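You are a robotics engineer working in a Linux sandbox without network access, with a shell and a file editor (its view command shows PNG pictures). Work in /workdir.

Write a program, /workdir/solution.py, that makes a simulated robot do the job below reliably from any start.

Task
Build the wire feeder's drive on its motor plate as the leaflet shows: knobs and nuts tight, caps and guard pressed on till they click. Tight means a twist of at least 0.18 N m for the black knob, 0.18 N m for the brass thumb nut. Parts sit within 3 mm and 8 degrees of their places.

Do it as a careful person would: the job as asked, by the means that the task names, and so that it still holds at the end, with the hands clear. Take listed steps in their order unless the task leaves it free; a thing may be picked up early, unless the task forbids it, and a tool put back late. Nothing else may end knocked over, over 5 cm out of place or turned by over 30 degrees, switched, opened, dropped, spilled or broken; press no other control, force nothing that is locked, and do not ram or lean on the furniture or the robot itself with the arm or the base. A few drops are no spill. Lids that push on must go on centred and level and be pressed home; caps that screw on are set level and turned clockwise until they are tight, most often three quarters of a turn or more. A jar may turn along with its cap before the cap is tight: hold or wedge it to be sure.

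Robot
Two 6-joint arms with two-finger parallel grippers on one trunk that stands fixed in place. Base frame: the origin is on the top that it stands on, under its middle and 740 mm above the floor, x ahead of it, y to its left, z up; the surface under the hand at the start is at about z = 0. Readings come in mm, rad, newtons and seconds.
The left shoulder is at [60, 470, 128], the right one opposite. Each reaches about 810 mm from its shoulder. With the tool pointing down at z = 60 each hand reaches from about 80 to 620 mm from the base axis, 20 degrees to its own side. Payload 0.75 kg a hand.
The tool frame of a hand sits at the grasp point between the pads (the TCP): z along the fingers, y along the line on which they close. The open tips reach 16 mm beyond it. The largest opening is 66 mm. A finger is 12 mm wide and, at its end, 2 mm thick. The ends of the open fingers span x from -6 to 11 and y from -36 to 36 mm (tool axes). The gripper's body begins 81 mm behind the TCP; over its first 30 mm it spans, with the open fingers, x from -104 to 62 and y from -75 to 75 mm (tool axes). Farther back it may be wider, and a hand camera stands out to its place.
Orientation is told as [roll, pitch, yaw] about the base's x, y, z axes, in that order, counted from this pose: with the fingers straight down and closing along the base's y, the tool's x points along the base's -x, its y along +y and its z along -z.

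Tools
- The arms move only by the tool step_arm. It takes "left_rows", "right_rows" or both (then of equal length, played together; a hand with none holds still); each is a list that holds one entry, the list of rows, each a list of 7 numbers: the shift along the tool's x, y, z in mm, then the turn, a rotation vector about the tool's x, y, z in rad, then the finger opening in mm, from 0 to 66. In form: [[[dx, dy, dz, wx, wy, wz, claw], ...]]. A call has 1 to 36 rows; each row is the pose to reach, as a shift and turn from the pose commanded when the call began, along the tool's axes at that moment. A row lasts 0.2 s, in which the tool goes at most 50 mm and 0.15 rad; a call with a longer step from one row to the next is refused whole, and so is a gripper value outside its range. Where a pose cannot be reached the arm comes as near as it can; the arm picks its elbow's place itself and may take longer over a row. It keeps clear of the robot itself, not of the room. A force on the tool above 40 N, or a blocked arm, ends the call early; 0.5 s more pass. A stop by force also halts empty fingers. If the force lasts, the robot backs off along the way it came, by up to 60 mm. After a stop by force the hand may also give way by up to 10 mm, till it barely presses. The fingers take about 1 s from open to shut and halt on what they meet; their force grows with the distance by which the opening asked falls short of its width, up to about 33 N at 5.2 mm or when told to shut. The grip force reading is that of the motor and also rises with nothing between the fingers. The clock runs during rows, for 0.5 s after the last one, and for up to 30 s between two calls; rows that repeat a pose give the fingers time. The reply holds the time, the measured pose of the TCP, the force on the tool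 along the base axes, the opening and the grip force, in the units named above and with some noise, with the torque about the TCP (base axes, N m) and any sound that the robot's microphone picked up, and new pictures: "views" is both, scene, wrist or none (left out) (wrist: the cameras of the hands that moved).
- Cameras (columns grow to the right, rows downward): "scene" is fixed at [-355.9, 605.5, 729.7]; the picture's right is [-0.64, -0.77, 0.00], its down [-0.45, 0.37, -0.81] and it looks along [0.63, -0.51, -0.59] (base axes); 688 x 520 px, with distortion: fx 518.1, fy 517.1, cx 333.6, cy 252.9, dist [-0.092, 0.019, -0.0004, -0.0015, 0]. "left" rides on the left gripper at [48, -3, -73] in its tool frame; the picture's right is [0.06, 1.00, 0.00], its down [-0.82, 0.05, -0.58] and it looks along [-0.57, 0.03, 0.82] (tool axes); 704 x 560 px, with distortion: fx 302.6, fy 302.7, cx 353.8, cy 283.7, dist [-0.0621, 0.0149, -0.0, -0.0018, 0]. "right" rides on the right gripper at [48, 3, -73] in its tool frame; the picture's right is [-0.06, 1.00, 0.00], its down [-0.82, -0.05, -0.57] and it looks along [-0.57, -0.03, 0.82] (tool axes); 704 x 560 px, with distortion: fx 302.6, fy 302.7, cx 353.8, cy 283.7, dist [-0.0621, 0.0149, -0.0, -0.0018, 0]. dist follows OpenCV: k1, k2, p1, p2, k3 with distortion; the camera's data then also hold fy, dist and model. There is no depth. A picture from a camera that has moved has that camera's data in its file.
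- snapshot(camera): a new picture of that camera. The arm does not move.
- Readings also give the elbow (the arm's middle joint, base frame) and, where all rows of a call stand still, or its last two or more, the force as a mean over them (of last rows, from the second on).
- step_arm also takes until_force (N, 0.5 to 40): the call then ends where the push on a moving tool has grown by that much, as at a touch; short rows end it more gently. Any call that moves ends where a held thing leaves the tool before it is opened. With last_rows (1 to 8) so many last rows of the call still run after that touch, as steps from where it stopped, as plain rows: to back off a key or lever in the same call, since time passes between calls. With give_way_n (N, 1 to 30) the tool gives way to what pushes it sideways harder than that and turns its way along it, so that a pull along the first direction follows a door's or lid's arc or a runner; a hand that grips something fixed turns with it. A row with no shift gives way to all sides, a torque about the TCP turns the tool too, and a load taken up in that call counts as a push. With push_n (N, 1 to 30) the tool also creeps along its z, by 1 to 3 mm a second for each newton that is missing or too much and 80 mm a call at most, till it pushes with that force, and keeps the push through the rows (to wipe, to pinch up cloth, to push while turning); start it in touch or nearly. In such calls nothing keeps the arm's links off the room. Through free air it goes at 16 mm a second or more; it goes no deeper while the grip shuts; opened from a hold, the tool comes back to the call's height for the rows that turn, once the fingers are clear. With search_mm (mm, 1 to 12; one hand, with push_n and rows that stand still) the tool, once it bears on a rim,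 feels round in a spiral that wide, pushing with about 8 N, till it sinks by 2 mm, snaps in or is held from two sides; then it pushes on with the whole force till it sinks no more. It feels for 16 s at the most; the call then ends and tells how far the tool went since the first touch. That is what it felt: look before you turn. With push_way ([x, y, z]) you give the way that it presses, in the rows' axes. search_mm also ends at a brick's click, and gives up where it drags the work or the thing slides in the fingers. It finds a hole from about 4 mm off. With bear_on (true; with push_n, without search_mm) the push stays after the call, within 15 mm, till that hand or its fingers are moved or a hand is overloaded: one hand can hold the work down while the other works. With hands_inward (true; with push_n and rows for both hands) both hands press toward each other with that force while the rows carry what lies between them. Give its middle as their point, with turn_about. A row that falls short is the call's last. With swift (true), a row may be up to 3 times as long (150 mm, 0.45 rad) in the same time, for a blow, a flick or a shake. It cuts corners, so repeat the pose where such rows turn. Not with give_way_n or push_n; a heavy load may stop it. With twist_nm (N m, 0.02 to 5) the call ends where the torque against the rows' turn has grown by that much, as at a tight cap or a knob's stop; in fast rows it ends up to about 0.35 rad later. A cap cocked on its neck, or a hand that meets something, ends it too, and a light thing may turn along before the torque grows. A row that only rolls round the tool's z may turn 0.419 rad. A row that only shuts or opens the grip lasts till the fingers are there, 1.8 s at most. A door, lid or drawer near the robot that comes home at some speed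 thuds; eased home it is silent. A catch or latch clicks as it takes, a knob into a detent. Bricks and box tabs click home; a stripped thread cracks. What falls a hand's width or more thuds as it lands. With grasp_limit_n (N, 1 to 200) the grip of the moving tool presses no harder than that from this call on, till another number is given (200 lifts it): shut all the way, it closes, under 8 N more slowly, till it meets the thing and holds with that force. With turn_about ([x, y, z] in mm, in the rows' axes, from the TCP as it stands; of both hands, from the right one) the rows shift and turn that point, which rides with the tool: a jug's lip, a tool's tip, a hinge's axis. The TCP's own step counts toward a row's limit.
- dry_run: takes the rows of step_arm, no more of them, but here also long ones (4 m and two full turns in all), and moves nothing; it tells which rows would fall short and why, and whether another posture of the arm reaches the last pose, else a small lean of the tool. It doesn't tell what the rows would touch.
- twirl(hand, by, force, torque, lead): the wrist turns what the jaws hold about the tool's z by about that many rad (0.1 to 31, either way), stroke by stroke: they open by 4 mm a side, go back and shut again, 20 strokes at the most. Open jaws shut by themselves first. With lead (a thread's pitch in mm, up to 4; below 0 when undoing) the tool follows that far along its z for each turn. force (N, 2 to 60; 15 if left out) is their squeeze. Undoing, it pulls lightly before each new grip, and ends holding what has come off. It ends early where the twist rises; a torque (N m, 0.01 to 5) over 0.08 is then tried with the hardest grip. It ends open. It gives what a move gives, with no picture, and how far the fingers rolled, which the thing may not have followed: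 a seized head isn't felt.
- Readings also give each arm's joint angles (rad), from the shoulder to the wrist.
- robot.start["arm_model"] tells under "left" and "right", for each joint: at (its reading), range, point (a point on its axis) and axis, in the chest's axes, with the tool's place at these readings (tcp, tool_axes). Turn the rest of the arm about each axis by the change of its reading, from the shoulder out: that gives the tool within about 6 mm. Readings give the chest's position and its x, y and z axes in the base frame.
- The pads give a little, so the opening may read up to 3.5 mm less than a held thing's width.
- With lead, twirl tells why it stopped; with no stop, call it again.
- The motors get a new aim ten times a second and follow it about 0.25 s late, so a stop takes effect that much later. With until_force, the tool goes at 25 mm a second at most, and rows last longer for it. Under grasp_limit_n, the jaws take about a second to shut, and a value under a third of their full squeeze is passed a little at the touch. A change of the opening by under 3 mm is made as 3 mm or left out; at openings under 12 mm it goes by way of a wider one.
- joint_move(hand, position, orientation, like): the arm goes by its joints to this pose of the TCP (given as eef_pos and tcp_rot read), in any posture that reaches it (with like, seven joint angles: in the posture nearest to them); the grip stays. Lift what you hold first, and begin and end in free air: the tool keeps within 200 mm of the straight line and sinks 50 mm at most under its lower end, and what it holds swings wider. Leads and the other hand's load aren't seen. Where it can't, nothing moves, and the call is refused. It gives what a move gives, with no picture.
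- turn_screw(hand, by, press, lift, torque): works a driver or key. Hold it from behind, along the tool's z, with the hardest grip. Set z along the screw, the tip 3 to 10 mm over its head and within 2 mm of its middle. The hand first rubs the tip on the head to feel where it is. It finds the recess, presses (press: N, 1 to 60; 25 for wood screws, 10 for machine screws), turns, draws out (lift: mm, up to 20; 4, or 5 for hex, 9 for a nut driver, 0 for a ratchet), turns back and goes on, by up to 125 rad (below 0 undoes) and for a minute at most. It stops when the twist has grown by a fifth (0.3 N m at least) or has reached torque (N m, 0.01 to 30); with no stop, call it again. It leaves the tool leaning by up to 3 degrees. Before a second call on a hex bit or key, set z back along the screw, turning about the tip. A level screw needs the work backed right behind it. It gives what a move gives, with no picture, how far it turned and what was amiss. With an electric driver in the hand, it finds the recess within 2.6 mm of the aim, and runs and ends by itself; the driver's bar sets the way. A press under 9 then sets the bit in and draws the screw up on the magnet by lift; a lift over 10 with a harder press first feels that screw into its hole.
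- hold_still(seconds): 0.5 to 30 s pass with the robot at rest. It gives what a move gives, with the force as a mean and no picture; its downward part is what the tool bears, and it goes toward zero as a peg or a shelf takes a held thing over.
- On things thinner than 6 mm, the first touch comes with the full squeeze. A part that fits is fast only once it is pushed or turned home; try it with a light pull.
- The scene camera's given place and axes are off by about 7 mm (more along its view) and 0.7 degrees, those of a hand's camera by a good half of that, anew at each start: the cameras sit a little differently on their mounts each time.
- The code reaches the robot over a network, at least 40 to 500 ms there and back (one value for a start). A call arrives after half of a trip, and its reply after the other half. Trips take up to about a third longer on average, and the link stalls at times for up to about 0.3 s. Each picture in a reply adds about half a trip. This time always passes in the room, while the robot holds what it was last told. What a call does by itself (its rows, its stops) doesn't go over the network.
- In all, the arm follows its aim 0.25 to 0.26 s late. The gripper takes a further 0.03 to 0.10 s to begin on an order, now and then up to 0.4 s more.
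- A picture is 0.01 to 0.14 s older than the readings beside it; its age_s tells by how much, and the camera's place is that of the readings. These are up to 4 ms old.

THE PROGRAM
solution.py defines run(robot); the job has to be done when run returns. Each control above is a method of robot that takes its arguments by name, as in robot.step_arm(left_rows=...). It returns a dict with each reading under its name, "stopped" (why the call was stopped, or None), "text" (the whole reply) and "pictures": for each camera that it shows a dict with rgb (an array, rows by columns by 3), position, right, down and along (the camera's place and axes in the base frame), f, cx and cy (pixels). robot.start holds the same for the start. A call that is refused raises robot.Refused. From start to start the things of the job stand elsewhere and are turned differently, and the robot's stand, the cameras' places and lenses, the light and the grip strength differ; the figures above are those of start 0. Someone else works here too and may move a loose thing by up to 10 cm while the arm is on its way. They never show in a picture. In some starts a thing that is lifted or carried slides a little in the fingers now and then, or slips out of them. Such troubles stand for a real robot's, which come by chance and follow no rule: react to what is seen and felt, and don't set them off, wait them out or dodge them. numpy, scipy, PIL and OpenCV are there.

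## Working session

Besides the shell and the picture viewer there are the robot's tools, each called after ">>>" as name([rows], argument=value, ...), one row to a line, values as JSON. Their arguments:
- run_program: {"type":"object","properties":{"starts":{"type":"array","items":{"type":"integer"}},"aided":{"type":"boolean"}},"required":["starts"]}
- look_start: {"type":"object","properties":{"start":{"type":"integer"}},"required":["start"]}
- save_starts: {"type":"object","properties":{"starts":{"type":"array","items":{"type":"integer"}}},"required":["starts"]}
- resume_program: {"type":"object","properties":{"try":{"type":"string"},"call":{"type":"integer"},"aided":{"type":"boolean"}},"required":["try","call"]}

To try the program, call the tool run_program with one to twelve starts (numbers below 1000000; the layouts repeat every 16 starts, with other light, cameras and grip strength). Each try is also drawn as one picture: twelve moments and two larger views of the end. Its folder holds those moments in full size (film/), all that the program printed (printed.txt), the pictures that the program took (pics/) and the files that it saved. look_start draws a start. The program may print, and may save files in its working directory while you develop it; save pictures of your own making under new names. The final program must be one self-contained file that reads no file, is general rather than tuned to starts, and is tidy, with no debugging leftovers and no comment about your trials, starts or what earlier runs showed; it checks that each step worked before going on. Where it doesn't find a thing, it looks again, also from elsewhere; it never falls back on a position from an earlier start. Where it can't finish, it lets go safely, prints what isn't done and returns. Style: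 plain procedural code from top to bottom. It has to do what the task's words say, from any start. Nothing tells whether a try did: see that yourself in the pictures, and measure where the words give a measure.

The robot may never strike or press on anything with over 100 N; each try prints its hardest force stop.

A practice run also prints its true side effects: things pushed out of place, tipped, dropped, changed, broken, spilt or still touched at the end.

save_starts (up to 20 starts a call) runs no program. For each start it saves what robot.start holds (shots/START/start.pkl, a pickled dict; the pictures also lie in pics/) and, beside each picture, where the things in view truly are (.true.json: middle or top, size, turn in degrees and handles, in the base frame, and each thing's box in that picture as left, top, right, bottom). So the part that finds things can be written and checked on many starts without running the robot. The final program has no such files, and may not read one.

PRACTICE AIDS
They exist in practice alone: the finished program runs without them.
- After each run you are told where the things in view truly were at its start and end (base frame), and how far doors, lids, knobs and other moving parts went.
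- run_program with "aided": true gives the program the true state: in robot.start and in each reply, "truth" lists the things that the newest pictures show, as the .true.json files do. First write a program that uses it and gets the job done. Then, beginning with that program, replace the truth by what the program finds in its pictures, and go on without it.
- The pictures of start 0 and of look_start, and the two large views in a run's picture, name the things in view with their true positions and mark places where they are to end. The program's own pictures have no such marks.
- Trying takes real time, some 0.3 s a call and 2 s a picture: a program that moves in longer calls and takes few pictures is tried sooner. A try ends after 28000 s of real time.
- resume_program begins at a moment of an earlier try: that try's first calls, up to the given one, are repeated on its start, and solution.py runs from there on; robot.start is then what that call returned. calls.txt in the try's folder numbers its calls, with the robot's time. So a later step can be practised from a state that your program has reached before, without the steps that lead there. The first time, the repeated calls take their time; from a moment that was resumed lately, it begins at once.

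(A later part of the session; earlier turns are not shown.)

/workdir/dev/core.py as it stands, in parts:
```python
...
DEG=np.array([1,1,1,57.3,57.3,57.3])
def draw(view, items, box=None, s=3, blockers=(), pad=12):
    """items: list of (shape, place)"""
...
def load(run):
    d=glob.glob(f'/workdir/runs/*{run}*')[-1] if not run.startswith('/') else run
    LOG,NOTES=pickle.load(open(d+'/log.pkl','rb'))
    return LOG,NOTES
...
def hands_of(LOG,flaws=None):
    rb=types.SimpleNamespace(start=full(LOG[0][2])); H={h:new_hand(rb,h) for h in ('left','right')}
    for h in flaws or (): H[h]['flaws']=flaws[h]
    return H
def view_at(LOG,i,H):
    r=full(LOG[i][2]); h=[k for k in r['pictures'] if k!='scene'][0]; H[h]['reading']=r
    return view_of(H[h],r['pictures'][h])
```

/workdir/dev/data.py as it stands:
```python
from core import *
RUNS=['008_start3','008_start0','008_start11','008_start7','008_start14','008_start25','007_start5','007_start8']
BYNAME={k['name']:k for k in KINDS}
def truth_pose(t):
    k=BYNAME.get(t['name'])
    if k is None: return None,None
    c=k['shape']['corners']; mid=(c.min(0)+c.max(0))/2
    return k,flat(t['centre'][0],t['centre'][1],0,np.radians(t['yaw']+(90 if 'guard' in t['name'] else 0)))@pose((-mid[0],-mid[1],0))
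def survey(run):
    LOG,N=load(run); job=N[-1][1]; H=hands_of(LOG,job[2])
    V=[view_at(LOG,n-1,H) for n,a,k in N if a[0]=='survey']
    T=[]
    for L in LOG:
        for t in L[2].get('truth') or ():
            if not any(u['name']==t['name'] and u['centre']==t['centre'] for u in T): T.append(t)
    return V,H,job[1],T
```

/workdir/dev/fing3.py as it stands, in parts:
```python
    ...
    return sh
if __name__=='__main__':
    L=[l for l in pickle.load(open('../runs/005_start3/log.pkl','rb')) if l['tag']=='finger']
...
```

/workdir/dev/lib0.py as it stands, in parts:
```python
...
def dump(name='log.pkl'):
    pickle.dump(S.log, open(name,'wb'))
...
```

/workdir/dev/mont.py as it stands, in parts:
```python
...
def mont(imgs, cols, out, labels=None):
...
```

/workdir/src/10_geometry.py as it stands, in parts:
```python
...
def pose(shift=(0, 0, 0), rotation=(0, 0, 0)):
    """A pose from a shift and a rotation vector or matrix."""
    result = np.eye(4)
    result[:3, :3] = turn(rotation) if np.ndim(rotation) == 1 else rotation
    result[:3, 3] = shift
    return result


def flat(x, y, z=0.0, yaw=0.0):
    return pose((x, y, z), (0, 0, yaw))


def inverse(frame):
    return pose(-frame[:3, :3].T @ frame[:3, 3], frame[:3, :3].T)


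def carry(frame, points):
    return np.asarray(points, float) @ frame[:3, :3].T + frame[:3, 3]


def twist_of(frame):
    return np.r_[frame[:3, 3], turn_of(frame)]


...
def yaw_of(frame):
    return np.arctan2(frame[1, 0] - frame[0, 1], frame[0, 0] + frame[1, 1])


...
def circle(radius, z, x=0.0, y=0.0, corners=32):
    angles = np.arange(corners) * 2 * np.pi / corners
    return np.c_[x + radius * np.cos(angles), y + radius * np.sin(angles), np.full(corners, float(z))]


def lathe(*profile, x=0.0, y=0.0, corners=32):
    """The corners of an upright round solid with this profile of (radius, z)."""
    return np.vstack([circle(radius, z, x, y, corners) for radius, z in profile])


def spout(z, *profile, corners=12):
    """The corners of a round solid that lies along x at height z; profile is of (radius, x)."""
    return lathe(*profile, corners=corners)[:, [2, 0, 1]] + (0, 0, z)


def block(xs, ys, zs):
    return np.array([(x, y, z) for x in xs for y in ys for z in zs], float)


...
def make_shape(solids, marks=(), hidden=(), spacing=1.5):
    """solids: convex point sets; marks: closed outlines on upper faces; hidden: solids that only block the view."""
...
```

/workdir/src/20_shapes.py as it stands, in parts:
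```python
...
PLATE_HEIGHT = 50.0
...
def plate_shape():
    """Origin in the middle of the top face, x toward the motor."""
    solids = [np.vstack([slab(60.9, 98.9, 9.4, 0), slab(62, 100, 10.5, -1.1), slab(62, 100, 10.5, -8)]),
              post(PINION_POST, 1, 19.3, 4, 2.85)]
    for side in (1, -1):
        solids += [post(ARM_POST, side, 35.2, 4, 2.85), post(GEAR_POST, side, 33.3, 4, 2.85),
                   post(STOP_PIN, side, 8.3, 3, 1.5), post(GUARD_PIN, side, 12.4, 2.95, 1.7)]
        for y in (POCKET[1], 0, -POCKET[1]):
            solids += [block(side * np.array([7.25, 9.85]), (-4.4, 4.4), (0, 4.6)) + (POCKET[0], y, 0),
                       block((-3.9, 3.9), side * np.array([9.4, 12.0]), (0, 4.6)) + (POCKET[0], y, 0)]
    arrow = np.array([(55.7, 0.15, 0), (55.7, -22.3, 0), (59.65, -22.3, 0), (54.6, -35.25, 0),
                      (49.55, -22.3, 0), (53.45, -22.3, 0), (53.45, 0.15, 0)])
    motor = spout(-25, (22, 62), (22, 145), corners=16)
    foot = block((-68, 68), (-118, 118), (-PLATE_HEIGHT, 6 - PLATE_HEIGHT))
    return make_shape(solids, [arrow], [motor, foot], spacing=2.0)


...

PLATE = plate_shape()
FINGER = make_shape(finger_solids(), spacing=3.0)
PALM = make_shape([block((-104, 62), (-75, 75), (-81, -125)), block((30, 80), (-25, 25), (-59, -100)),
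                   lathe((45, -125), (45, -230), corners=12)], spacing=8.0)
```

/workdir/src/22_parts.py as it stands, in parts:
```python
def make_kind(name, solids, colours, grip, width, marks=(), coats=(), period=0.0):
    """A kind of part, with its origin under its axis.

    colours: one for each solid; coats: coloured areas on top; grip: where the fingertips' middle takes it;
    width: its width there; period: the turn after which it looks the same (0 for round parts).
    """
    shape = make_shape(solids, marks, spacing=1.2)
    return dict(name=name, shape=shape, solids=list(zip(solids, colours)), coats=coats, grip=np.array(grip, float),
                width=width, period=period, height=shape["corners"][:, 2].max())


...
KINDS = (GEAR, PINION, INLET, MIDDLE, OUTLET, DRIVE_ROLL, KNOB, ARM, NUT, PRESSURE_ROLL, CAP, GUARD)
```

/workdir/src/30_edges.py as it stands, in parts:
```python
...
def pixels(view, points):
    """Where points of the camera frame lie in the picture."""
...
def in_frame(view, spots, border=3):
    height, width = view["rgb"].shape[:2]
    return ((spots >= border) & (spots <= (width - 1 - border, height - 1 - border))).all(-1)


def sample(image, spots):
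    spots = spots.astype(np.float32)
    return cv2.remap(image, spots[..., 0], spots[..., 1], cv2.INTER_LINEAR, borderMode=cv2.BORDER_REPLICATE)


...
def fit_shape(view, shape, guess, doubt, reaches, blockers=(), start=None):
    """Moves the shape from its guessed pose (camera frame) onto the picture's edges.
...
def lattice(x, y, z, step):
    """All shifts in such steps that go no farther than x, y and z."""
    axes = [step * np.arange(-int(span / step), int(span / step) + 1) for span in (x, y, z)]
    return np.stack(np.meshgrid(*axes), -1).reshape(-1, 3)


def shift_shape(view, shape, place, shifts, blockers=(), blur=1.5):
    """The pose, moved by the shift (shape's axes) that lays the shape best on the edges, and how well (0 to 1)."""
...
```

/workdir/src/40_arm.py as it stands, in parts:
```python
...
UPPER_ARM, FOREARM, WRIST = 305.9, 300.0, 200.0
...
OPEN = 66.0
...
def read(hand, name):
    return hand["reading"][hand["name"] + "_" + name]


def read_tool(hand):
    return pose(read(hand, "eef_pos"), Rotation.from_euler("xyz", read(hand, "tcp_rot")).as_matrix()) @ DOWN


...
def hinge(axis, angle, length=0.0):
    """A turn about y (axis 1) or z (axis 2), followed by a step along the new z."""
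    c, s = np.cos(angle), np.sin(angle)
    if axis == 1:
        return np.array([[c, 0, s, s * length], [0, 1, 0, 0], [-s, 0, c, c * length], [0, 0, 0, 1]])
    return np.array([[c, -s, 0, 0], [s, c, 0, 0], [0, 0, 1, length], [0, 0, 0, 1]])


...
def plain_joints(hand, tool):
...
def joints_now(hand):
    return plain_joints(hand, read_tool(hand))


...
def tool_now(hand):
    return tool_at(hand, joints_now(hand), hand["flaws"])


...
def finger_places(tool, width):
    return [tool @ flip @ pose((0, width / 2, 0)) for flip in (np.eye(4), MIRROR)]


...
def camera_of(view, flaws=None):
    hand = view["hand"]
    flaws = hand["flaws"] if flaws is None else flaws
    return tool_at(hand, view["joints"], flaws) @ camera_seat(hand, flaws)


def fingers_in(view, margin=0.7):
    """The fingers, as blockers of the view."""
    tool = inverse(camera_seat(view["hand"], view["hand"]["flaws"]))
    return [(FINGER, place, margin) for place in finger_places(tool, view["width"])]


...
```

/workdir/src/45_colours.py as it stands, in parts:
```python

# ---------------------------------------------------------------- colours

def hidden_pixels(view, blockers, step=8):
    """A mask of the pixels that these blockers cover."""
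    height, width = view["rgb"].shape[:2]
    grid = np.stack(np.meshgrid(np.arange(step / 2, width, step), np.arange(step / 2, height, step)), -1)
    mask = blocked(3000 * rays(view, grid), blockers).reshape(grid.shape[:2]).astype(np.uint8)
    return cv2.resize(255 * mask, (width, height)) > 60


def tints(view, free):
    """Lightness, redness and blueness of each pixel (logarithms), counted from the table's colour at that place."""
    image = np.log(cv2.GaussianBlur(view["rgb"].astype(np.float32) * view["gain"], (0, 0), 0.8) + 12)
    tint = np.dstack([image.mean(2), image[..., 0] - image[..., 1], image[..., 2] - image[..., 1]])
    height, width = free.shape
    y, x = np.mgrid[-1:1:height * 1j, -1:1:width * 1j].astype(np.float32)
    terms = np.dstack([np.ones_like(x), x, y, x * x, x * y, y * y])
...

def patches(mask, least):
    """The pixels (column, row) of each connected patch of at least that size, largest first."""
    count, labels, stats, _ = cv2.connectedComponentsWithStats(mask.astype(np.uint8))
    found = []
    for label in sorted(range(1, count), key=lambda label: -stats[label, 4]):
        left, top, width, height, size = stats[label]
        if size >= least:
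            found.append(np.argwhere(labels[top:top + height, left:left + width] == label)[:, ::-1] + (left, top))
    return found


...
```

```bash
cd /workdir/dev && cat > t.py <<'EOF'
from data import *
LOG,N=load('008_start3'); H=hands_of(LOG)
print(LOG[8][2]['text'][:1500]); print([k for k in LOG[8][2]])
for i in range(5,24):
    name,kw,r=LOG[i]; h='left' if 'left_rows' in kw else 'right'; hd=H[h]
    hd['reading']=LOG[i-1][2]; a=read_tool(hd); row=kw[h+'_rows'][0][-1]; goal=a@pose(row[:3],row[3:6]); hd['reading']=r; b=read_tool(hd)
    print(i,h,len(kw[h+'_rows'][0]),round(r['t']-LOG[i-1][2]['t'],1),b[:3,3]-goal[:3,3],np.degrees(plain_joints(hd,b)-plain_joints(hd,goal)))
EOF
python3 t.py
```

```text
t: 23.1
left_eef_pos: [328.2, 448.9, 197.9]
left_tcp_rot: [-0.005, 0.009, 0.004]
left_contact_force: [2.1, 0.1, 0.0]
left_mean force: [0.75, -0.12, 0.04]
left_moment: [0.01, 0.06, 0.02]
left_width: 66.0
left_grip_force: 0.1
left_joint angles: [0.073, -0.284, 0.0, 1.972, 0.007, 1.464, 0.075]
left_elbow: [33.0, 472.2, 433.0]
right_eef_pos: [224.7, -43.8, 171.3]
right_tcp_rot: [-0.059, -0.131, 1.262]
right_contact_force: [0.4, 0.6, 1.6]
right_mean force: [0.19, 0.54, 1.45]
right_moment: [-0.03, 0.05, 0.0]
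right_width: 66.0
right_grip_force: 0.1
right_joint angles: [1.225, 0.251, 0.0, 1.435, -0.056, 1.323, -0.023]
right_elbow: [104.9, -346.1, 403.9]
right joints allow a turn about the tool's z of: [2.967, -2.967]
chest position: [0.0, -0.1, 127.9]
chest axes: [[1.0, 0.0, 0.0], [0.0, 1.0, 0.0], [0.0, 0.0, 1.0]]
['stopped', 'text', 't', 'left_eef_pos', 'left_tcp_rot', 'left_contact_force', 'left_mean force', 'left_moment', 'left_width', 'left_grip_force', 'left_joint angles', 'left_elbow', 'right_eef_pos', 'right_tcp_rot', 'right_contact_force', 'right_mean force', 'right_moment', 'right_width', 'right_grip_force', 'right_joint angles', 'right_elbow', "right joints allow a turn about the tool's z of", 'chest position', 'chest axes', 'truth', 'pictures']
5 right 16 4.7 [ 2.63  5.36 -1.59] [-0.08  1.27 -1.4  -0.02  0.24  0.21]
6 right 1 1.1 [ 0.  -0.1 -0.1] [-0.   -0.02  0.05  0.   -0.03 -0.  ]
7 right 5 2.5 [-0.69 -1.43  7.99] [ 0.05 -1.15  0.21 -0.07 -0.02 -0.05]
8 right 1 1.0 [-0.1 -0.1 -0.4] [ 0.01  0.06 -0.02 -0.    0.08  0.01]
9 right 15 4.6 [-0.65 -1.13 -5.07] [ 0.13  0.18  0.68 -0.33 -0.25  0.1 ]
10 right 1 1.1 [0.  0.1 0. ] [ 0.01  0.02 -0.04  0.    0.02  0.01]
11 right 24 6.1 [  1.11   2.32 -10.05] [-0.18  1.44 -0.51  0.27 -0.05 -0.66]
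12 right 1 1.1 [-0.1 -0.1  0.1] [ 0.04 -0.09  0.15 -0.08 -0.11  0.08]
13 right 16 4.5 [-1.02 -0.12  0.72] [ 0.12 -0.04 -0.06 -0.03  0.22  0.06]
14 right 1 1.1 [ 0.  -0.1  0.1] [-0.01 -0.02  0.01 -0.    0.01 -0.  ]
15 right 12 3.7 [ 0.34 -0.51  3.27] [-0.13 -0.54  0.08  0.12 -0.21  0.7 ]
16 right 14 3.7 [ 0.39 -1.99  1.63] [-0.42 -0.59  0.2   0.41 -0.04 -0.99]
17 right 1 1.0 [ 0.   0.  -0.2] [ 0.    0.    0.04 -0.   -0.04  0.  ]
18 right 7 2.7 [-1.11 -3.47 -0.15] [ 0.13 -0.64  0.74 -0.46 -0.06  0.59]
19 right 1 1.1 [0.1 0.4 0.2] [-0.03  0.06 -0.11  0.11  0.04 -0.21]
20 right 10 3.3 [ 0.27 -0.33  0.69] [-0.14 -0.23  0.12  0.19 -0.21 -0.54]
21 right 1 1.1 [0.  0.2 0.2] [ 0.    0.03 -0.07  0.01  0.04 -0.02]
22 right 23 5.9 [-0.33  2.04  0.5 ] [ 0.19  0.43 -0.79 -0.24  0.35  0.21]
23 right 1 1.1 [0.  0.1 0.1] [ 0.    0.02 -0.06 -0.    0.03 -0.  ]
```

```bash
cd /workdir && python3 - <<'EOF'
s=open('src/20_shapes.py').read()
s=s.replace("""    motor = spout(-25, (22, 62), (22, 145), corners=16)
    foot = block((-68, 68), (-118, 118), (-PLATE_HEIGHT, 6 - PLATE_HEIGHT))
    return make_shape(solids, [arrow], [motor, foot], spacing=2.0)
""","""    motor = spout(-24, (25, 66), (25, 140), corners=16) + (0, -8, 0)
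    foot = block((-70, 70), (-110, 110), (-PLATE_HEIGHT, 4 - PLATE_HEIGHT))
    return make_shape(solids, [arrow], [motor, foot, block((-58, 66), (-92, 92), (-46, -8.5))], spacing=2.0)


def leaflet_shape():
    \"\"\"A tent of card. Origin in the middle of its front edge, x away from the robot.\"\"\"
    tent = np.array([(x, y, z) for x, z in ((0, 3), (149.5, 262), (192, 0)) for y in (-210, 210)], float)
    cells = [np.array([(0.5 * up - 0.3, y, 3 + 0.866 * up) for y, up in ((-half, low), (half, low), (half, high), (-half, high))])
             for half, low, high in ((202, 7, 269), (101, 7, 269), (202, 94, 182))]
    return make_shape([tent], cells, spacing=8.0)
""")
s=s.replace("""PLATE = plate_shape()
""","""PLATE = plate_shape()
LEAFLET = leaflet_shape()
MAST = make_shape([lathe((48, 0), (48, 32), corners=16),
                   np.vstack([circle(38, 32, corners=12), circle(38, 500, x=-100, corners=12)])], spacing=6.0)
STAND = make_shape([carry(flat(0, 0, 0, np.pi / 8), lathe((116, 0), (116, 10), corners=8)),
                    lathe((72, 10), (72, 165), corners=12), block((-200, 0), (-50, 50), (0, 70))], spacing=6.0)
LIMB = make_shape([lathe((48, -40), (48, 345), corners=8)], spacing=20.0)
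""")
open('src/20_shapes.py','w').write(s)

s=open('src/45_colours.py').read()
s=s.replace("""# ---------------------------------------------------------------- colours

""","""# ---------------------------------------------------------------- colours

# Each colour is a set of boxes in lightness, coolness and purpleness, all counted from the table's colour.
COLOURS = {
    "white": [((-0.25, 9), (0.055, 0.35), (-0.15, 0.15))],
    "silver": [((-0.55, 9), (0.055, 0.35), (-0.15, 0.2)), ((0.2, 9), (-0.1, 0.35), (-0.15, 0.2))],
    "dark": [((-9, -0.5), (-0.25, 0.4), (-0.14, 0.25)), ((-9, -0.12), (0.055, 0.4), (-0.12, 0.25))],
    "brass": [((-9, 9), (-9, -0.1), (-9, -0.05)), ((0.25, 9), (-9, 0.25), (-9, 0.15))],
    "red": [((-9, 9), (-9, -0.2), (0.42, 9))],
    "orange": [((-9, 9), (-9, -0.4), (-0.03, 0.42))],
    "blue": [((-9, 9), (0.42, 9), (-0.1, 9))],
    "green": [((-9, 9), (0.02, 0.6), (-9, -0.15))],
}


""")
s=s.replace("""def patches(""","""def colour_shares(view, free):
    \"\"\"For each colour a map of how well the pixels agree with it, 0 to 1.\"\"\"
    light, red, blue = np.moveaxis(tints(view, free), 2, 0)
    channels = ((light, 0.2), (blue - red, 0.05), (blue + red, 0.06))
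    shares = {}
    for colour, boxes in COLOURS.items():
        depths = [np.min([np.minimum(values - low, high - values) / softness
                          for (values, softness), (low, high) in zip(channels, box)], 0) for box in boxes]
        shares[colour] = np.clip(0.5 + np.max(depths, 0), 0, 1) * free
    return shares


def patches(""")
s=s.replace("def hidden_pixels(view, blockers, step=8):","def hidden_pixels(view, blockers, step=4):")
open('src/45_colours.py','w').write(s)
EOF
cat > src/55_find.py <<'EOF'


# ---------------------------------------------------------------- finding the leaflet and the loose parts

def fixtures(job):
    """All that stands on the table but the loose parts, as (shape, pose)."""
    things = [(MAST, np.eye(4)), (PLATE, job["plate"])]
    things += [(STAND, flat(*hand["shoulder"][:2])) for hand in job["hands"].values()]
    things += [(part["kind"]["shape"], job["plate"] @ part["place"]) for part in job["mounted"]]
    return things + ([] if job["leaflet"] is None else [(LEAFLET, job["leaflet"])])


def limbs(job, looker):
    """The arms as they stand, but for the hand that looks, as (shape, pose)."""
    things = []
    for hand in job["hands"].values():
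        joints, tool = joints_now(hand), tool_now(hand)
        upper = pose(hand["shoulder"]) @ hinge(2, joints[0]) @ hinge(1, joints[1])
        things += [(LIMB, upper), (LIMB, upper @ hinge(1, 0, UPPER_ARM) @ hinge(1, joints[2]) @ pose((0, 0, -45)))]
        if hand is not looker:
            things += [(PALM, tool), *((FINGER, place) for place in finger_places(tool, OPEN))]
    return things


def study(job, view):
    """Adds to the view which pixels show the open table, and their colours."""
    view["camera"] = camera_of(view)
    back = inverse(view["camera"])
    view["blockers"] = fingers_in(view, 2.0) + [(shape, back @ place, 2.5) for shape, place in
                                                fixtures(job) + limbs(job, view["hand"])]
    view["free"] = ~hidden_pixels(view, view["blockers"])
    view["shares"] = colour_shares(view, view["free"])
    return view


def spot_leaflet(view):
    """The leaflet's pose behind the plate, or None."""
    camera, blockers = camera_of(view), fingers_in(view, 3.0)
    tries = [shift_shape(view, LEAFLET, inverse(camera) @ flat(540, y, 0, yaw), lattice(90, 52, 0, 5), blockers, 3.0)
             for yaw in np.arange(-0.36, 0.37, 0.03) for y in (-200, -100, 0, 100, 200)]
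    start = max(tries, key=lambda found: found[1])[0]
    place, support, _ = fit_shape(view, LEAFLET, start, [10, 10, 2, .005, .005, .03], (6, 4, 3, 2), blockers)
    return flat(*(camera @ place)[:2, 3], 0, yaw_of(camera @ place)) if support > 0.4 else None


def silhouette(view, kind, place):
    """Pixels spread over the part (camera frame) and over a ring round it, with the colour due there or 'ring'."""
    coats = sorted(kind["solids"], key=lambda solid: -np.linalg.norm(carry(place, solid[0].mean(0))))
    coats += kind["coats"] if inverse(place)[2, 3] > kind["height"] else ()
    outlines = [pixels(view, carry(place, corners)) for corners, _ in coats]
    spots = np.vstack(outlines)
    step = np.sqrt(np.prod(np.ptp(spots, axis=0)) / 900)
    corner = spots.min(0) - 5 * step
    canvas = np.zeros((np.ptp(spots, axis=0)[::-1] / step + 11).astype(int), np.uint8)
    names = ["ring", *dict.fromkeys(colour for _, colour in coats)]
    for outline, (_, colour) in zip(outlines, coats):
        hull = cv2.convexHull(np.round(16 * (outline - corner) / step).astype(np.int32))
        cv2.fillConvexPoly(canvas, hull, names.index(colour), shift=4)
    gap = cv2.distanceTransform((canvas == 0).astype(np.uint8), cv2.DIST_L2, 3)
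    masks = [(gap > 0.9) & (gap < 4.1)] + [canvas == number for number in range(1, len(names))]
    return {name: corner + step * np.argwhere(mask)[::2, ::-1] for name, mask in zip(names, masks)}


def match_colours(view, kind, place, shifts):
    """The part's pose after the best of these shifts (base frame), how well its colours agree, and its share in view."""
    back = inverse(view["camera"])
    spots, middle = silhouette(view, kind, back @ place), carry(place, kind["middle"])
    moves = pixels(view, carry(back, middle + shifts)) - pixels(view, carry(back, middle))

    def total(image, name):
        return cv2.remap(image, *np.float32(spots[name] + moves[:, None]).transpose(2, 0, 1), cv2.INTER_NEAREST).sum(1)

    colours = [name for name in spots if name != "ring" and len(spots[name])]
    agree = sum(total(view["shares"][name], name) for name in colours)
    shown = sum(total(view["free"].view(np.uint8), name) for name in colours)
    spill = total(view["shares"][kind["solids"][0][1]], "ring")
    area = sum(len(spots[name]) for name in colours)
    scores = agree / (0.8 * shown + 0.2 * area + 1.5 * spill)
    best = scores.argmax()
    return pose(shifts[best]) @ place, scores[best], shown[best] / area


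def colour_peaks(view, kind):
    """The places on the table round which the picture shows much of this kind's colours."""
    grid = np.stack([*np.meshgrid(np.arange(-100, 700, 4.0), np.arange(-680, 680, 4.0)), np.zeros((340, 200))], -1)
    seen = carry(inverse(view["camera"]), grid + (0, 0, kind["middle"][2]))
    spots = pixels(view, seen)
    near = in_frame(view, spots, 0) & (seen[..., 2] > 0.45 * np.linalg.norm(seen, axis=2))
    near &= np.linalg.norm(seen, axis=2) < 3 * view["camera"][2, 3]
    share = np.max([view["shares"][colour] for _, colour in (kind["solids"][0], *kind["coats"])], 0)
    heap = cv2.GaussianBlur(sample(cv2.blur(share, (3, 3)), spots) * near, (0, 0), kind["size"] / 16)
    wide = cv2.GaussianBlur(heap, (0, 0), kind["size"] / 6)
    return grid[(heap == cv2.dilate(heap, np.ones((5, 5)))) & (heap > 0.12) & (heap > 1.5 * wide)]


def fit_loose(view, kind, place):
    """Fits a part that rests on the table to the edges; gives a record of it with the merit of the fit."""
    back = inverse(view["camera"])
    scale = view["f"] / np.linalg.norm(carry(back, place[:3, 3]))
    reaches = np.maximum(np.array([2.5, 2.0, 1.2, 0.8, 0.6]) * scale, 1.5)
    doubt = [4, 4, 1.5, .008, .008, 0.15 if kind["period"] else 0.001]
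    seen, support, _ = fit_shape(view, kind["shape"], back @ place, doubt, reaches, view["blockers"])
    place, colour, shown = match_colours(view, kind, view["camera"] @ seen, np.zeros((1, 3)))
    return dict(kind=kind, place=place, merit=colour * (0.4 + support), colour=colour, support=support, shown=shown,
                clarity=shown ** 3 * scale)


def spot_parts(view, kinds=KINDS):
    """The loose parts of these kinds that the view shows."""
    found = []
    for kind in kinds:
        shifts = lattice(0.3 * kind["size"], 0.3 * kind["size"], 0, kind["size"] / 30)
        for peak in colour_peaks(view, kind):
            yaws = np.arange(0, kind["period"], np.radians(10)) if kind["period"] else [0.0]
            tries = [match_colours(view, kind, flat(*peak, yaw) @ pose(-kind["middle"] * (1, 1, 0)), shifts) for yaw in yaws]
            tries.sort(key=lambda entry: -entry[1])
            other_way = [entry for entry in tries if abs(yaw_of(inverse(tries[0][0]) @ entry[0])) > 2]
            for place, colour, shown in tries[:1] + other_way[:kind["period"] > 4]:
                if colour > 0.4 and shown > 0.4:
                    found.append(fit_loose(view, kind, place))
    parts = []
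    for part in sorted(found, key=lambda part: -part["merit"]):
        if part["merit"] > 0.3 and not any(same_spot(part, other) for other in parts):
            parts.append(part)
    return parts


def middle_of(part):
    return carry(part["place"], part["kind"]["middle"])


def same_spot(part, other):
    """Whether two records claim the same room on the table."""
    offset = middle_of(part) - middle_of(other)
    return any((np.abs(offset @ one["place"][:3, :3]) < one["kind"]["half"] + 4)[:2].all() for one in (part, other))
EOF
python3 - <<'EOF'
s=open('/workdir/src/22_parts.py').read()
s=s.replace("""    return dict(name=name, shape=shape, solids=list(zip(solids, colours)), coats=coats, grip=np.array(grip, float),
                width=width, period=period, height=shape["corners"][:, 2].max())
""","""    low, high = shape["corners"].min(0), shape["corners"].max(0)
    return dict(name=name, shape=shape, solids=list(zip(solids, colours)), coats=coats, grip=np.array(grip, float),
                width=width, period=period, height=high[2], middle=(low + high) / 2, half=(high - low) / 2,
                size=(high - low).max())
""")
open('/workdir/src/22_parts.py','w').write(s)
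EOF
cd dev && cat > t.py <<'EOF'
from data import *
import collections
def views_of(run):
    LOG,N=load(run); jb=N[-1][1]; H=hands_of(LOG,jb[2]); job=dict(hands=H,plate=jb[1],mounted=[],leaflet=None,loose=[])
    for n,a,k in N:
        if a[0]=='survey':
            for h in H.values(): h['reading']=LOG[n-1][2]
            v=view_at(LOG,n-1,H)
            if job['leaflet'] is None: job['leaflet']=spot_leaflet(v)
            yield job,study(job,v)
if __name__=='__main__':
  rows=[]
  for r in RUNS[int(sys.argv[1])::2]:
    T=survey(r)[3]; t0=time.time(); ims=[]
    for vi,(job,v) in enumerate(views_of(r)):
        ps=spot_parts(v)
        im=draw(v,[(p['kind']['shape'],inverse(v['camera'])@p['place']) for p in ps],box=(0,0,704,400),s=1); im[~v['free'][:400]]//=2
        for p in ps:
            m=middle_of(p); t=min(T,key=lambda t:np.hypot(*(m[:2]-t['centre'][:2]))); d=np.hypot(*(m[:2]-t['centre'][:2]))
            tag='ok' if d<15 and t['name']==p['kind']['name'] else 'WRONG '+t['name'] if d<15 else '?'
            rows.append((r,vi,p['kind']['name'],tag,m,p['merit'],p['colour'],p['support'],p['shown'],p['clarity']))
            u=pixels(v,carry(inverse(v['camera']),m)).astype(int); cv2.putText(im,'%s %.2f'%(p['kind']['name'].split()[-1],p['merit']),(u[0]-30,u[1]+25),0,0.4,(0,0,255) if tag=='ok' else (255,0,0))
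        ims.append(im)
    mont(ims,3,f'/tmp/det_{r}.png'); print(r,round(time.time()-t0),None if job['leaflet'] is None else twist_of(job['leaflet'])*DEG, 'missed',[(t['name'],t['centre']) for t in T if not any(x[0]==r and x[3]=='ok' and np.hypot(*(x[4][:2]-t['centre'][:2]))<15 for x in rows)])
  pickle.dump(rows,open(f'/tmp/rows{sys.argv[1]}.pkl','wb'))
EOF
cp t.py det.py; export OMP_NUM_THREADS=1; (python3 det.py 0 & python3 det.py 1; wait)
```

```text
008_start0 14 [520.58  65.13   0.     0.     0.     3.64] missed []
008_start7 14 [549.39   1.15   0.     0.     0.     0.95] missed []
008_start25 14 [ 530.75 -125.99    0.      0.      0.      0.03] missed []
007_start8 18 [544.15 218.82   0.     0.     0.    -2.4 ] missed []
008_start3 19 [475.96 -67.95   0.     0.     0.    -3.37] missed []
008_start11 14 [536.65 105.3    0.     0.     0.    -0.03] missed []
008_start14 14 [527.37 105.33   0.     0.     0.    -2.17] missed []
007_start5 14 [533.42 -99.62   0.     0.     0.    -0.8 ] missed []
```

```bash
cd /workdir/dev && python3 - <<'EOF'
import pickle,numpy as np,collections
np.set_printoptions(precision=2,suppress=True,linewidth=170)
rows=pickle.load(open('/tmp/rows0.pkl','rb'))+pickle.load(open('/tmp/rows1.pkl','rb'))
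D=collections.defaultdict(list)
for r in rows:
    if r[3]=='ok': D[r[2]].append(r[5:])
for k,v in D.items(): v=np.array(v); print(k,len(v),'merit',np.percentile(v[:,0],[0,10,50]),'col',np.percentile(v[:,1],[0,10,50]),'sup',np.percentile(v[:,2],[0,10,50]))
for r in rows:
    if r[3].startswith('W') or (r[3]=='?' and r[5]<0.7): print(r[0][-7:],r[1],r[2],r[3],r[4][:2].round(),np.array(r[5:]))
EOF
```

```text
black knob 53 merit [0.8  0.95 1.09] col [0.63 0.75 0.85] sup [0.77 0.82 0.88]
black middle guide 25 merit [0.48 0.8  0.97] col [0.62 0.71 0.81] sup [0.26 0.64 0.78]
green pressure arm 54 merit [0.31 0.69 0.85] col [0.4  0.64 0.77] sup [0.38 0.66 0.72]
yellow drive roll 50 merit [0.47 0.6  0.72] col [0.47 0.56 0.63] sup [0.55 0.65 0.72]
white gear 50 merit [0.44 0.58 0.78] col [0.5  0.68 0.76] sup [0.39 0.41 0.59]
brass thumb nut 25 merit [0.62 0.83 0.99] col [0.54 0.76 0.84] sup [0.59 0.68 0.78]
brass outlet guide 24 merit [0.57 0.64 0.77] col [0.61 0.62 0.79] sup [0.5  0.52 0.61]
silver pressure roll 45 merit [0.42 0.47 0.64] col [0.49 0.56 0.65] sup [0.27 0.33 0.63]
brass pinion 24 merit [0.6  0.79 0.94] col [0.61 0.82 0.87] sup [0.53 0.56 0.68]
red cap 39 merit [0.82 0.89 1.03] col [0.65 0.71 0.79] sup [0.74 0.82 0.9 ]
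blue inlet guide 25 merit [0.7  0.78 0.87] col [0.63 0.7  0.81] sup [0.63 0.65 0.69]
orange gear guard 6 merit [0.66 0.69 0.74] col [0.7  0.72 0.76] sup [0.38 0.45 0.63]
_start3 0 orange gear guard ? [ 368. -212.] [0.62 0.65 0.55 0.98 0.77]
_start3 0 blue inlet guide ? [ 700. -644.] [0.37 0.57 0.26 1.   0.36]
_start3 0 blue inlet guide ? [ 706. -429.] [0.34 0.6  0.17 0.98 0.4 ]
_start3 0 blue inlet guide ? [ 705. -544.] [0.34 0.58 0.19 1.   0.39]
_start3 0 blue inlet guide ? [ 702. -674.] [0.31 0.57 0.14 1.   0.35]
_start3 0 blue inlet guide ? [709. 427.] [0.31 0.56 0.15 1.   0.39]
_start3 0 blue inlet guide ? [711. 241.] [0.31 0.6  0.11 0.92 0.36]
_start3 0 blue inlet guide ? [ 706. -513.] [0.3  0.58 0.12 1.   0.4 ]
_start3 0 blue inlet guide ? [710. 369.] [0.3  0.57 0.12 1.   0.41]
_start3 1 orange gear guard ? [ 377. -218.] [0.54 0.78 0.3  1.   0.83]
_start3 2 orange gear guard ? [ 378. -217.] [0.57 0.53 0.66 0.65 0.2 ]
_start3 2 blue inlet guide ? [ 711. -335.] [0.39 0.63 0.22 1.   0.49]
_start3 2 blue inlet guide ? [ 712. -600.] [0.36 0.58 0.22 1.   0.44]
_start3 3 blue inlet guide ? [ 707. -378.] [0.36 0.56 0.24 1.   0.4 ]
_start3 3 blue inlet guide ? [ 707. -348.] [0.35 0.56 0.22 1.   0.4 ]
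_start3 3 blue inlet guide ? [ 708. -586.] [0.31 0.57 0.15 1.   0.37]
_start3 4 blue inlet guide ? [ 709. -491.] [0.39 0.59 0.27 1.   0.37]
_start3 4 black knob ? [705. 609.] [0.39 0.6  0.25 1.   0.37]
_start3 4 blue inlet guide ? [707. 270.] [0.38 0.57 0.28 1.   0.47]
_start3 4 blue inlet guide ? [ 709. -544.] [0.36 0.57 0.23 1.   0.35]
_start3 4 blue inlet guide ? [709. 302.] [0.32 0.58 0.16 1.   0.46]
_start3 4 blue inlet guide ? [707. 199.] [0.32 0.57 0.17 1.   0.48]
_start3 4 blue inlet guide ? [709. 403.] [0.3  0.58 0.12 1.   0.43]
_start3 6 blue inlet guide ? [711. 180.] [0.36 0.58 0.22 1.   0.47]
_start3 6 blue inlet guide ? [712. 274.] [0.34 0.57 0.2  1.   0.48]
_start3 6 black knob ? [316. -30.] [0.31 0.51 0.22 0.37 0.03]
_start3 6 blue inlet guide ? [711. 516.] [0.3  0.58 0.12 1.   0.45]
_start3 7 blue inlet guide ? [709. 450.] [0.39 0.57 0.29 1.   0.39]
_start3 7 blue inlet guide ? [710. 492.] [0.32 0.58 0.16 1.   0.38]
start11 0 brass outlet guide ? [439.  99.] [0.41 0.45 0.51 0.43 0.06]
start11 0 black middle guide ? [ 699. -651.] [0.34 0.53 0.24 1.   0.36]
start11 1 green pressure arm ? [ 460. -690.] [0.32 0.56 0.17 0.98 0.52]
start11 1 black middle guide ? [ 478. -663.] [0.31 0.49 0.23 1.   0.56]
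start11 3 blue inlet guide ? [ 709. -664.] [0.46 0.57 0.4  0.58 0.07]
start11 4 brass pinion WRONG yellow drive roll [448. 115.] [0.42 0.53 0.4  0.52 0.11]
start11 6 orange gear guard ? [ 410. -111.] [0.44 0.45 0.58 0.95 0.45]
start11 6 black middle guide ? [361. 116.] [0.31 0.63 0.09 0.46 0.07]
start11 7 brass pinion WRONG yellow drive roll [442. 116.] [0.53 0.68 0.38 0.98 0.51]
start11 7 brass outlet guide ? [ 239. -206.] [0.51 0.61 0.43 0.37 0.02]
start11 7 black middle guide ? [365. 119.] [0.41 0.55 0.34 0.37 0.03]
start14 0 black middle guide ? [ 706. -656.] [0.42 0.58 0.32 1.   0.36]
start14 1 green pressure arm ? [ 458. -690.] [0.33 0.55 0.19 0.99 0.54]
start14 1 black middle guide ? [ 477. -666.] [0.32 0.49 0.26 1.   0.55]
start14 2 black knob ? [ 419. -666.] [0.31 0.44 0.3  0.85 0.32]
start14 3 green pressure arm ? [ 217. -663.] [0.32 0.55 0.17 0.7  0.18]
start14 5 black middle guide ? [364. 109.] [0.31 0.52 0.19 0.36 0.03]
start14 6 green pressure arm ? [ 467. -154.] [0.54 0.56 0.57 0.55 0.08]
start14 6 black middle guide ? [354. 117.] [0.3  0.55 0.14 0.47 0.07]
start14 7 black middle guide ? [374. 116.] [0.45 0.67 0.27 0.59 0.12]
_start5 2 black middle guide WRONG black knob [473.  48.] [0.7  0.74 0.55 0.57 0.1 ]
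_start5 2 brass thumb nut WRONG brass pinion [297.  45.] [0.64 0.74 0.47 0.43 0.05]
_start5 3 silver pressure roll WRONG white gear [325. 231.] [0.43 0.49 0.47 0.41 0.03]
_start5 6 black middle guide WRONG black knob [475.  56.] [0.33 0.54 0.22 0.38 0.03]
_start5 7 black middle guide ? [391. -60.] [0.41 0.57 0.31 0.98 0.51]
_start5 7 yellow drive roll WRONG white gear [ 476. -183.] [0.34 0.38 0.49 0.51 0.06]
_start0 0 orange gear guard ? [ 376. -284.] [0.56 0.65 0.46 1.   0.71]
_start0 1 orange gear guard ? [ 379. -284.] [0.69 0.77 0.49 1.   0.83]
_start0 1 green pressure arm ? [ 462. -682.] [0.33 0.54 0.21 1.   0.56]
_start0 3 orange gear guard ? [ 379. -288.] [0.65 0.62 0.63 1.   0.6 ]
_start0 3 black middle guide ? [29. 61.] [0.5  0.62 0.41 0.54 0.09]
_start0 3 black middle guide ? [ 50. -15.] [0.39 0.56 0.3  0.43 0.05]
_start0 7 brass pinion WRONG yellow drive roll [389. 274.] [0.63 0.65 0.57 1.   0.59]
_start0 7 black middle guide ? [ 26. -57.] [0.55 0.53 0.63 0.33 0.02]
_start0 7 black middle guide ? [415. 126.] [0.32 0.54 0.19 0.87 0.37]
_start7 1 orange gear guard ? [ 425. -178.] [0.68 0.73 0.53 0.99 0.76]
_start7 2 orange gear guard ? [ 426. -179.] [0.51 0.58 0.49 0.46 0.07]
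_start7 4 black knob ? [357.  30.] [0.42 0.53 0.39 0.5  0.11]
_start7 5 white gear WRONG silver pressure roll [467. 169.] [0.41 0.62 0.26 1.   0.73]
_start7 5 black middle guide ? [360.  26.] [0.39 0.59 0.26 0.61 0.15]
_start7 6 brass thumb nut WRONG brass pinion [180. 294.] [0.82 0.71 0.76 1.   0.78]
start25 0 orange gear guard ? [ 443. -303.] [0.62 0.63 0.59 1.   0.65]
start25 3 orange gear guard ? [ 442. -308.] [0.57 0.58 0.59 1.   0.56]
start25 3 black middle guide ? [27. 53.] [0.49 0.48 0.6  0.28 0.01]
start25 4 black middle guide ? [377. -83.] [0.42 0.63 0.27 0.46 0.08]
start25 4 orange gear guard ? [ 470. -313.] [0.4  0.57 0.3  0.7  0.19]
start25 7 black middle guide ? [-31.  50.] [0.31 0.62 0.11 0.57 0.13]
start25 7 green pressure arm ? [324. 110.] [0.31 0.48 0.25 0.43 0.05]
_start8 0 black knob ? [551. -49.] [0.37 0.48 0.38 1.   0.82]
_start8 0 black middle guide ? [585. -11.] [0.37 0.57 0.24 0.65 0.21]
_start8 0 blue inlet guide ? [ 674. -659.] [0.35 0.54 0.24 1.   0.48]
_start8 0 white gear ? [683. -75.] [0.33 0.56 0.19 0.5  0.09]
_start8 1 blue inlet guide ? [ 634. -660.] [0.49 0.72 0.28 0.71 0.23]
_start8 1 black middle guide ? [550. -33.] [0.41 0.5  0.44 0.59 0.12]
_start8 2 black knob ? [ 442. -672.] [0.33 0.46 0.33 0.38 0.03]
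_start8 3 orange gear guard ? [ 453. -145.] [0.63 0.68 0.52 1.   0.55]
_start8 3 white gear ? [682. -80.] [0.38 0.61 0.22 1.   0.41]
_start8 3 black knob ? [588. -37.] [0.37 0.6  0.22 0.95 0.38]
_start8 4 green pressure arm ? [ 396. -657.] [0.47 0.58 0.4  0.56 0.08]
_start8 4 black knob ? [611. -18.] [0.44 0.57 0.38 0.83 0.33]
_start8 4 orange gear guard ? [ 453. -144.] [0.4  0.44 0.51 1.   0.73]
_start8 4 black knob ? [577. -20.] [0.39 0.56 0.3  0.91 0.46]
_start8 4 blue inlet guide ? [ 463. -679.] [0.34 0.49 0.29 0.98 0.42]
_start8 4 black knob ? [ 435. -658.] [0.31 0.39 0.4  0.98 0.44]
_start8 5 black knob ? [563. -28.] [0.45 0.54 0.44 1.   0.75]
_start8 5 black middle guide ? [593. -72.] [0.41 0.57 0.31 1.   0.69]
_start8 5 black knob ? [563. -51.] [0.31 0.5  0.23 1.   0.73]
_start8 8 black middle guide WRONG black knob [ 218. -202.] [0.5  0.66 0.35 0.46 0.05]
_start8 9 black middle guide ? [378. 119.] [0.39 0.48 0.42 0.42 0.06]
```

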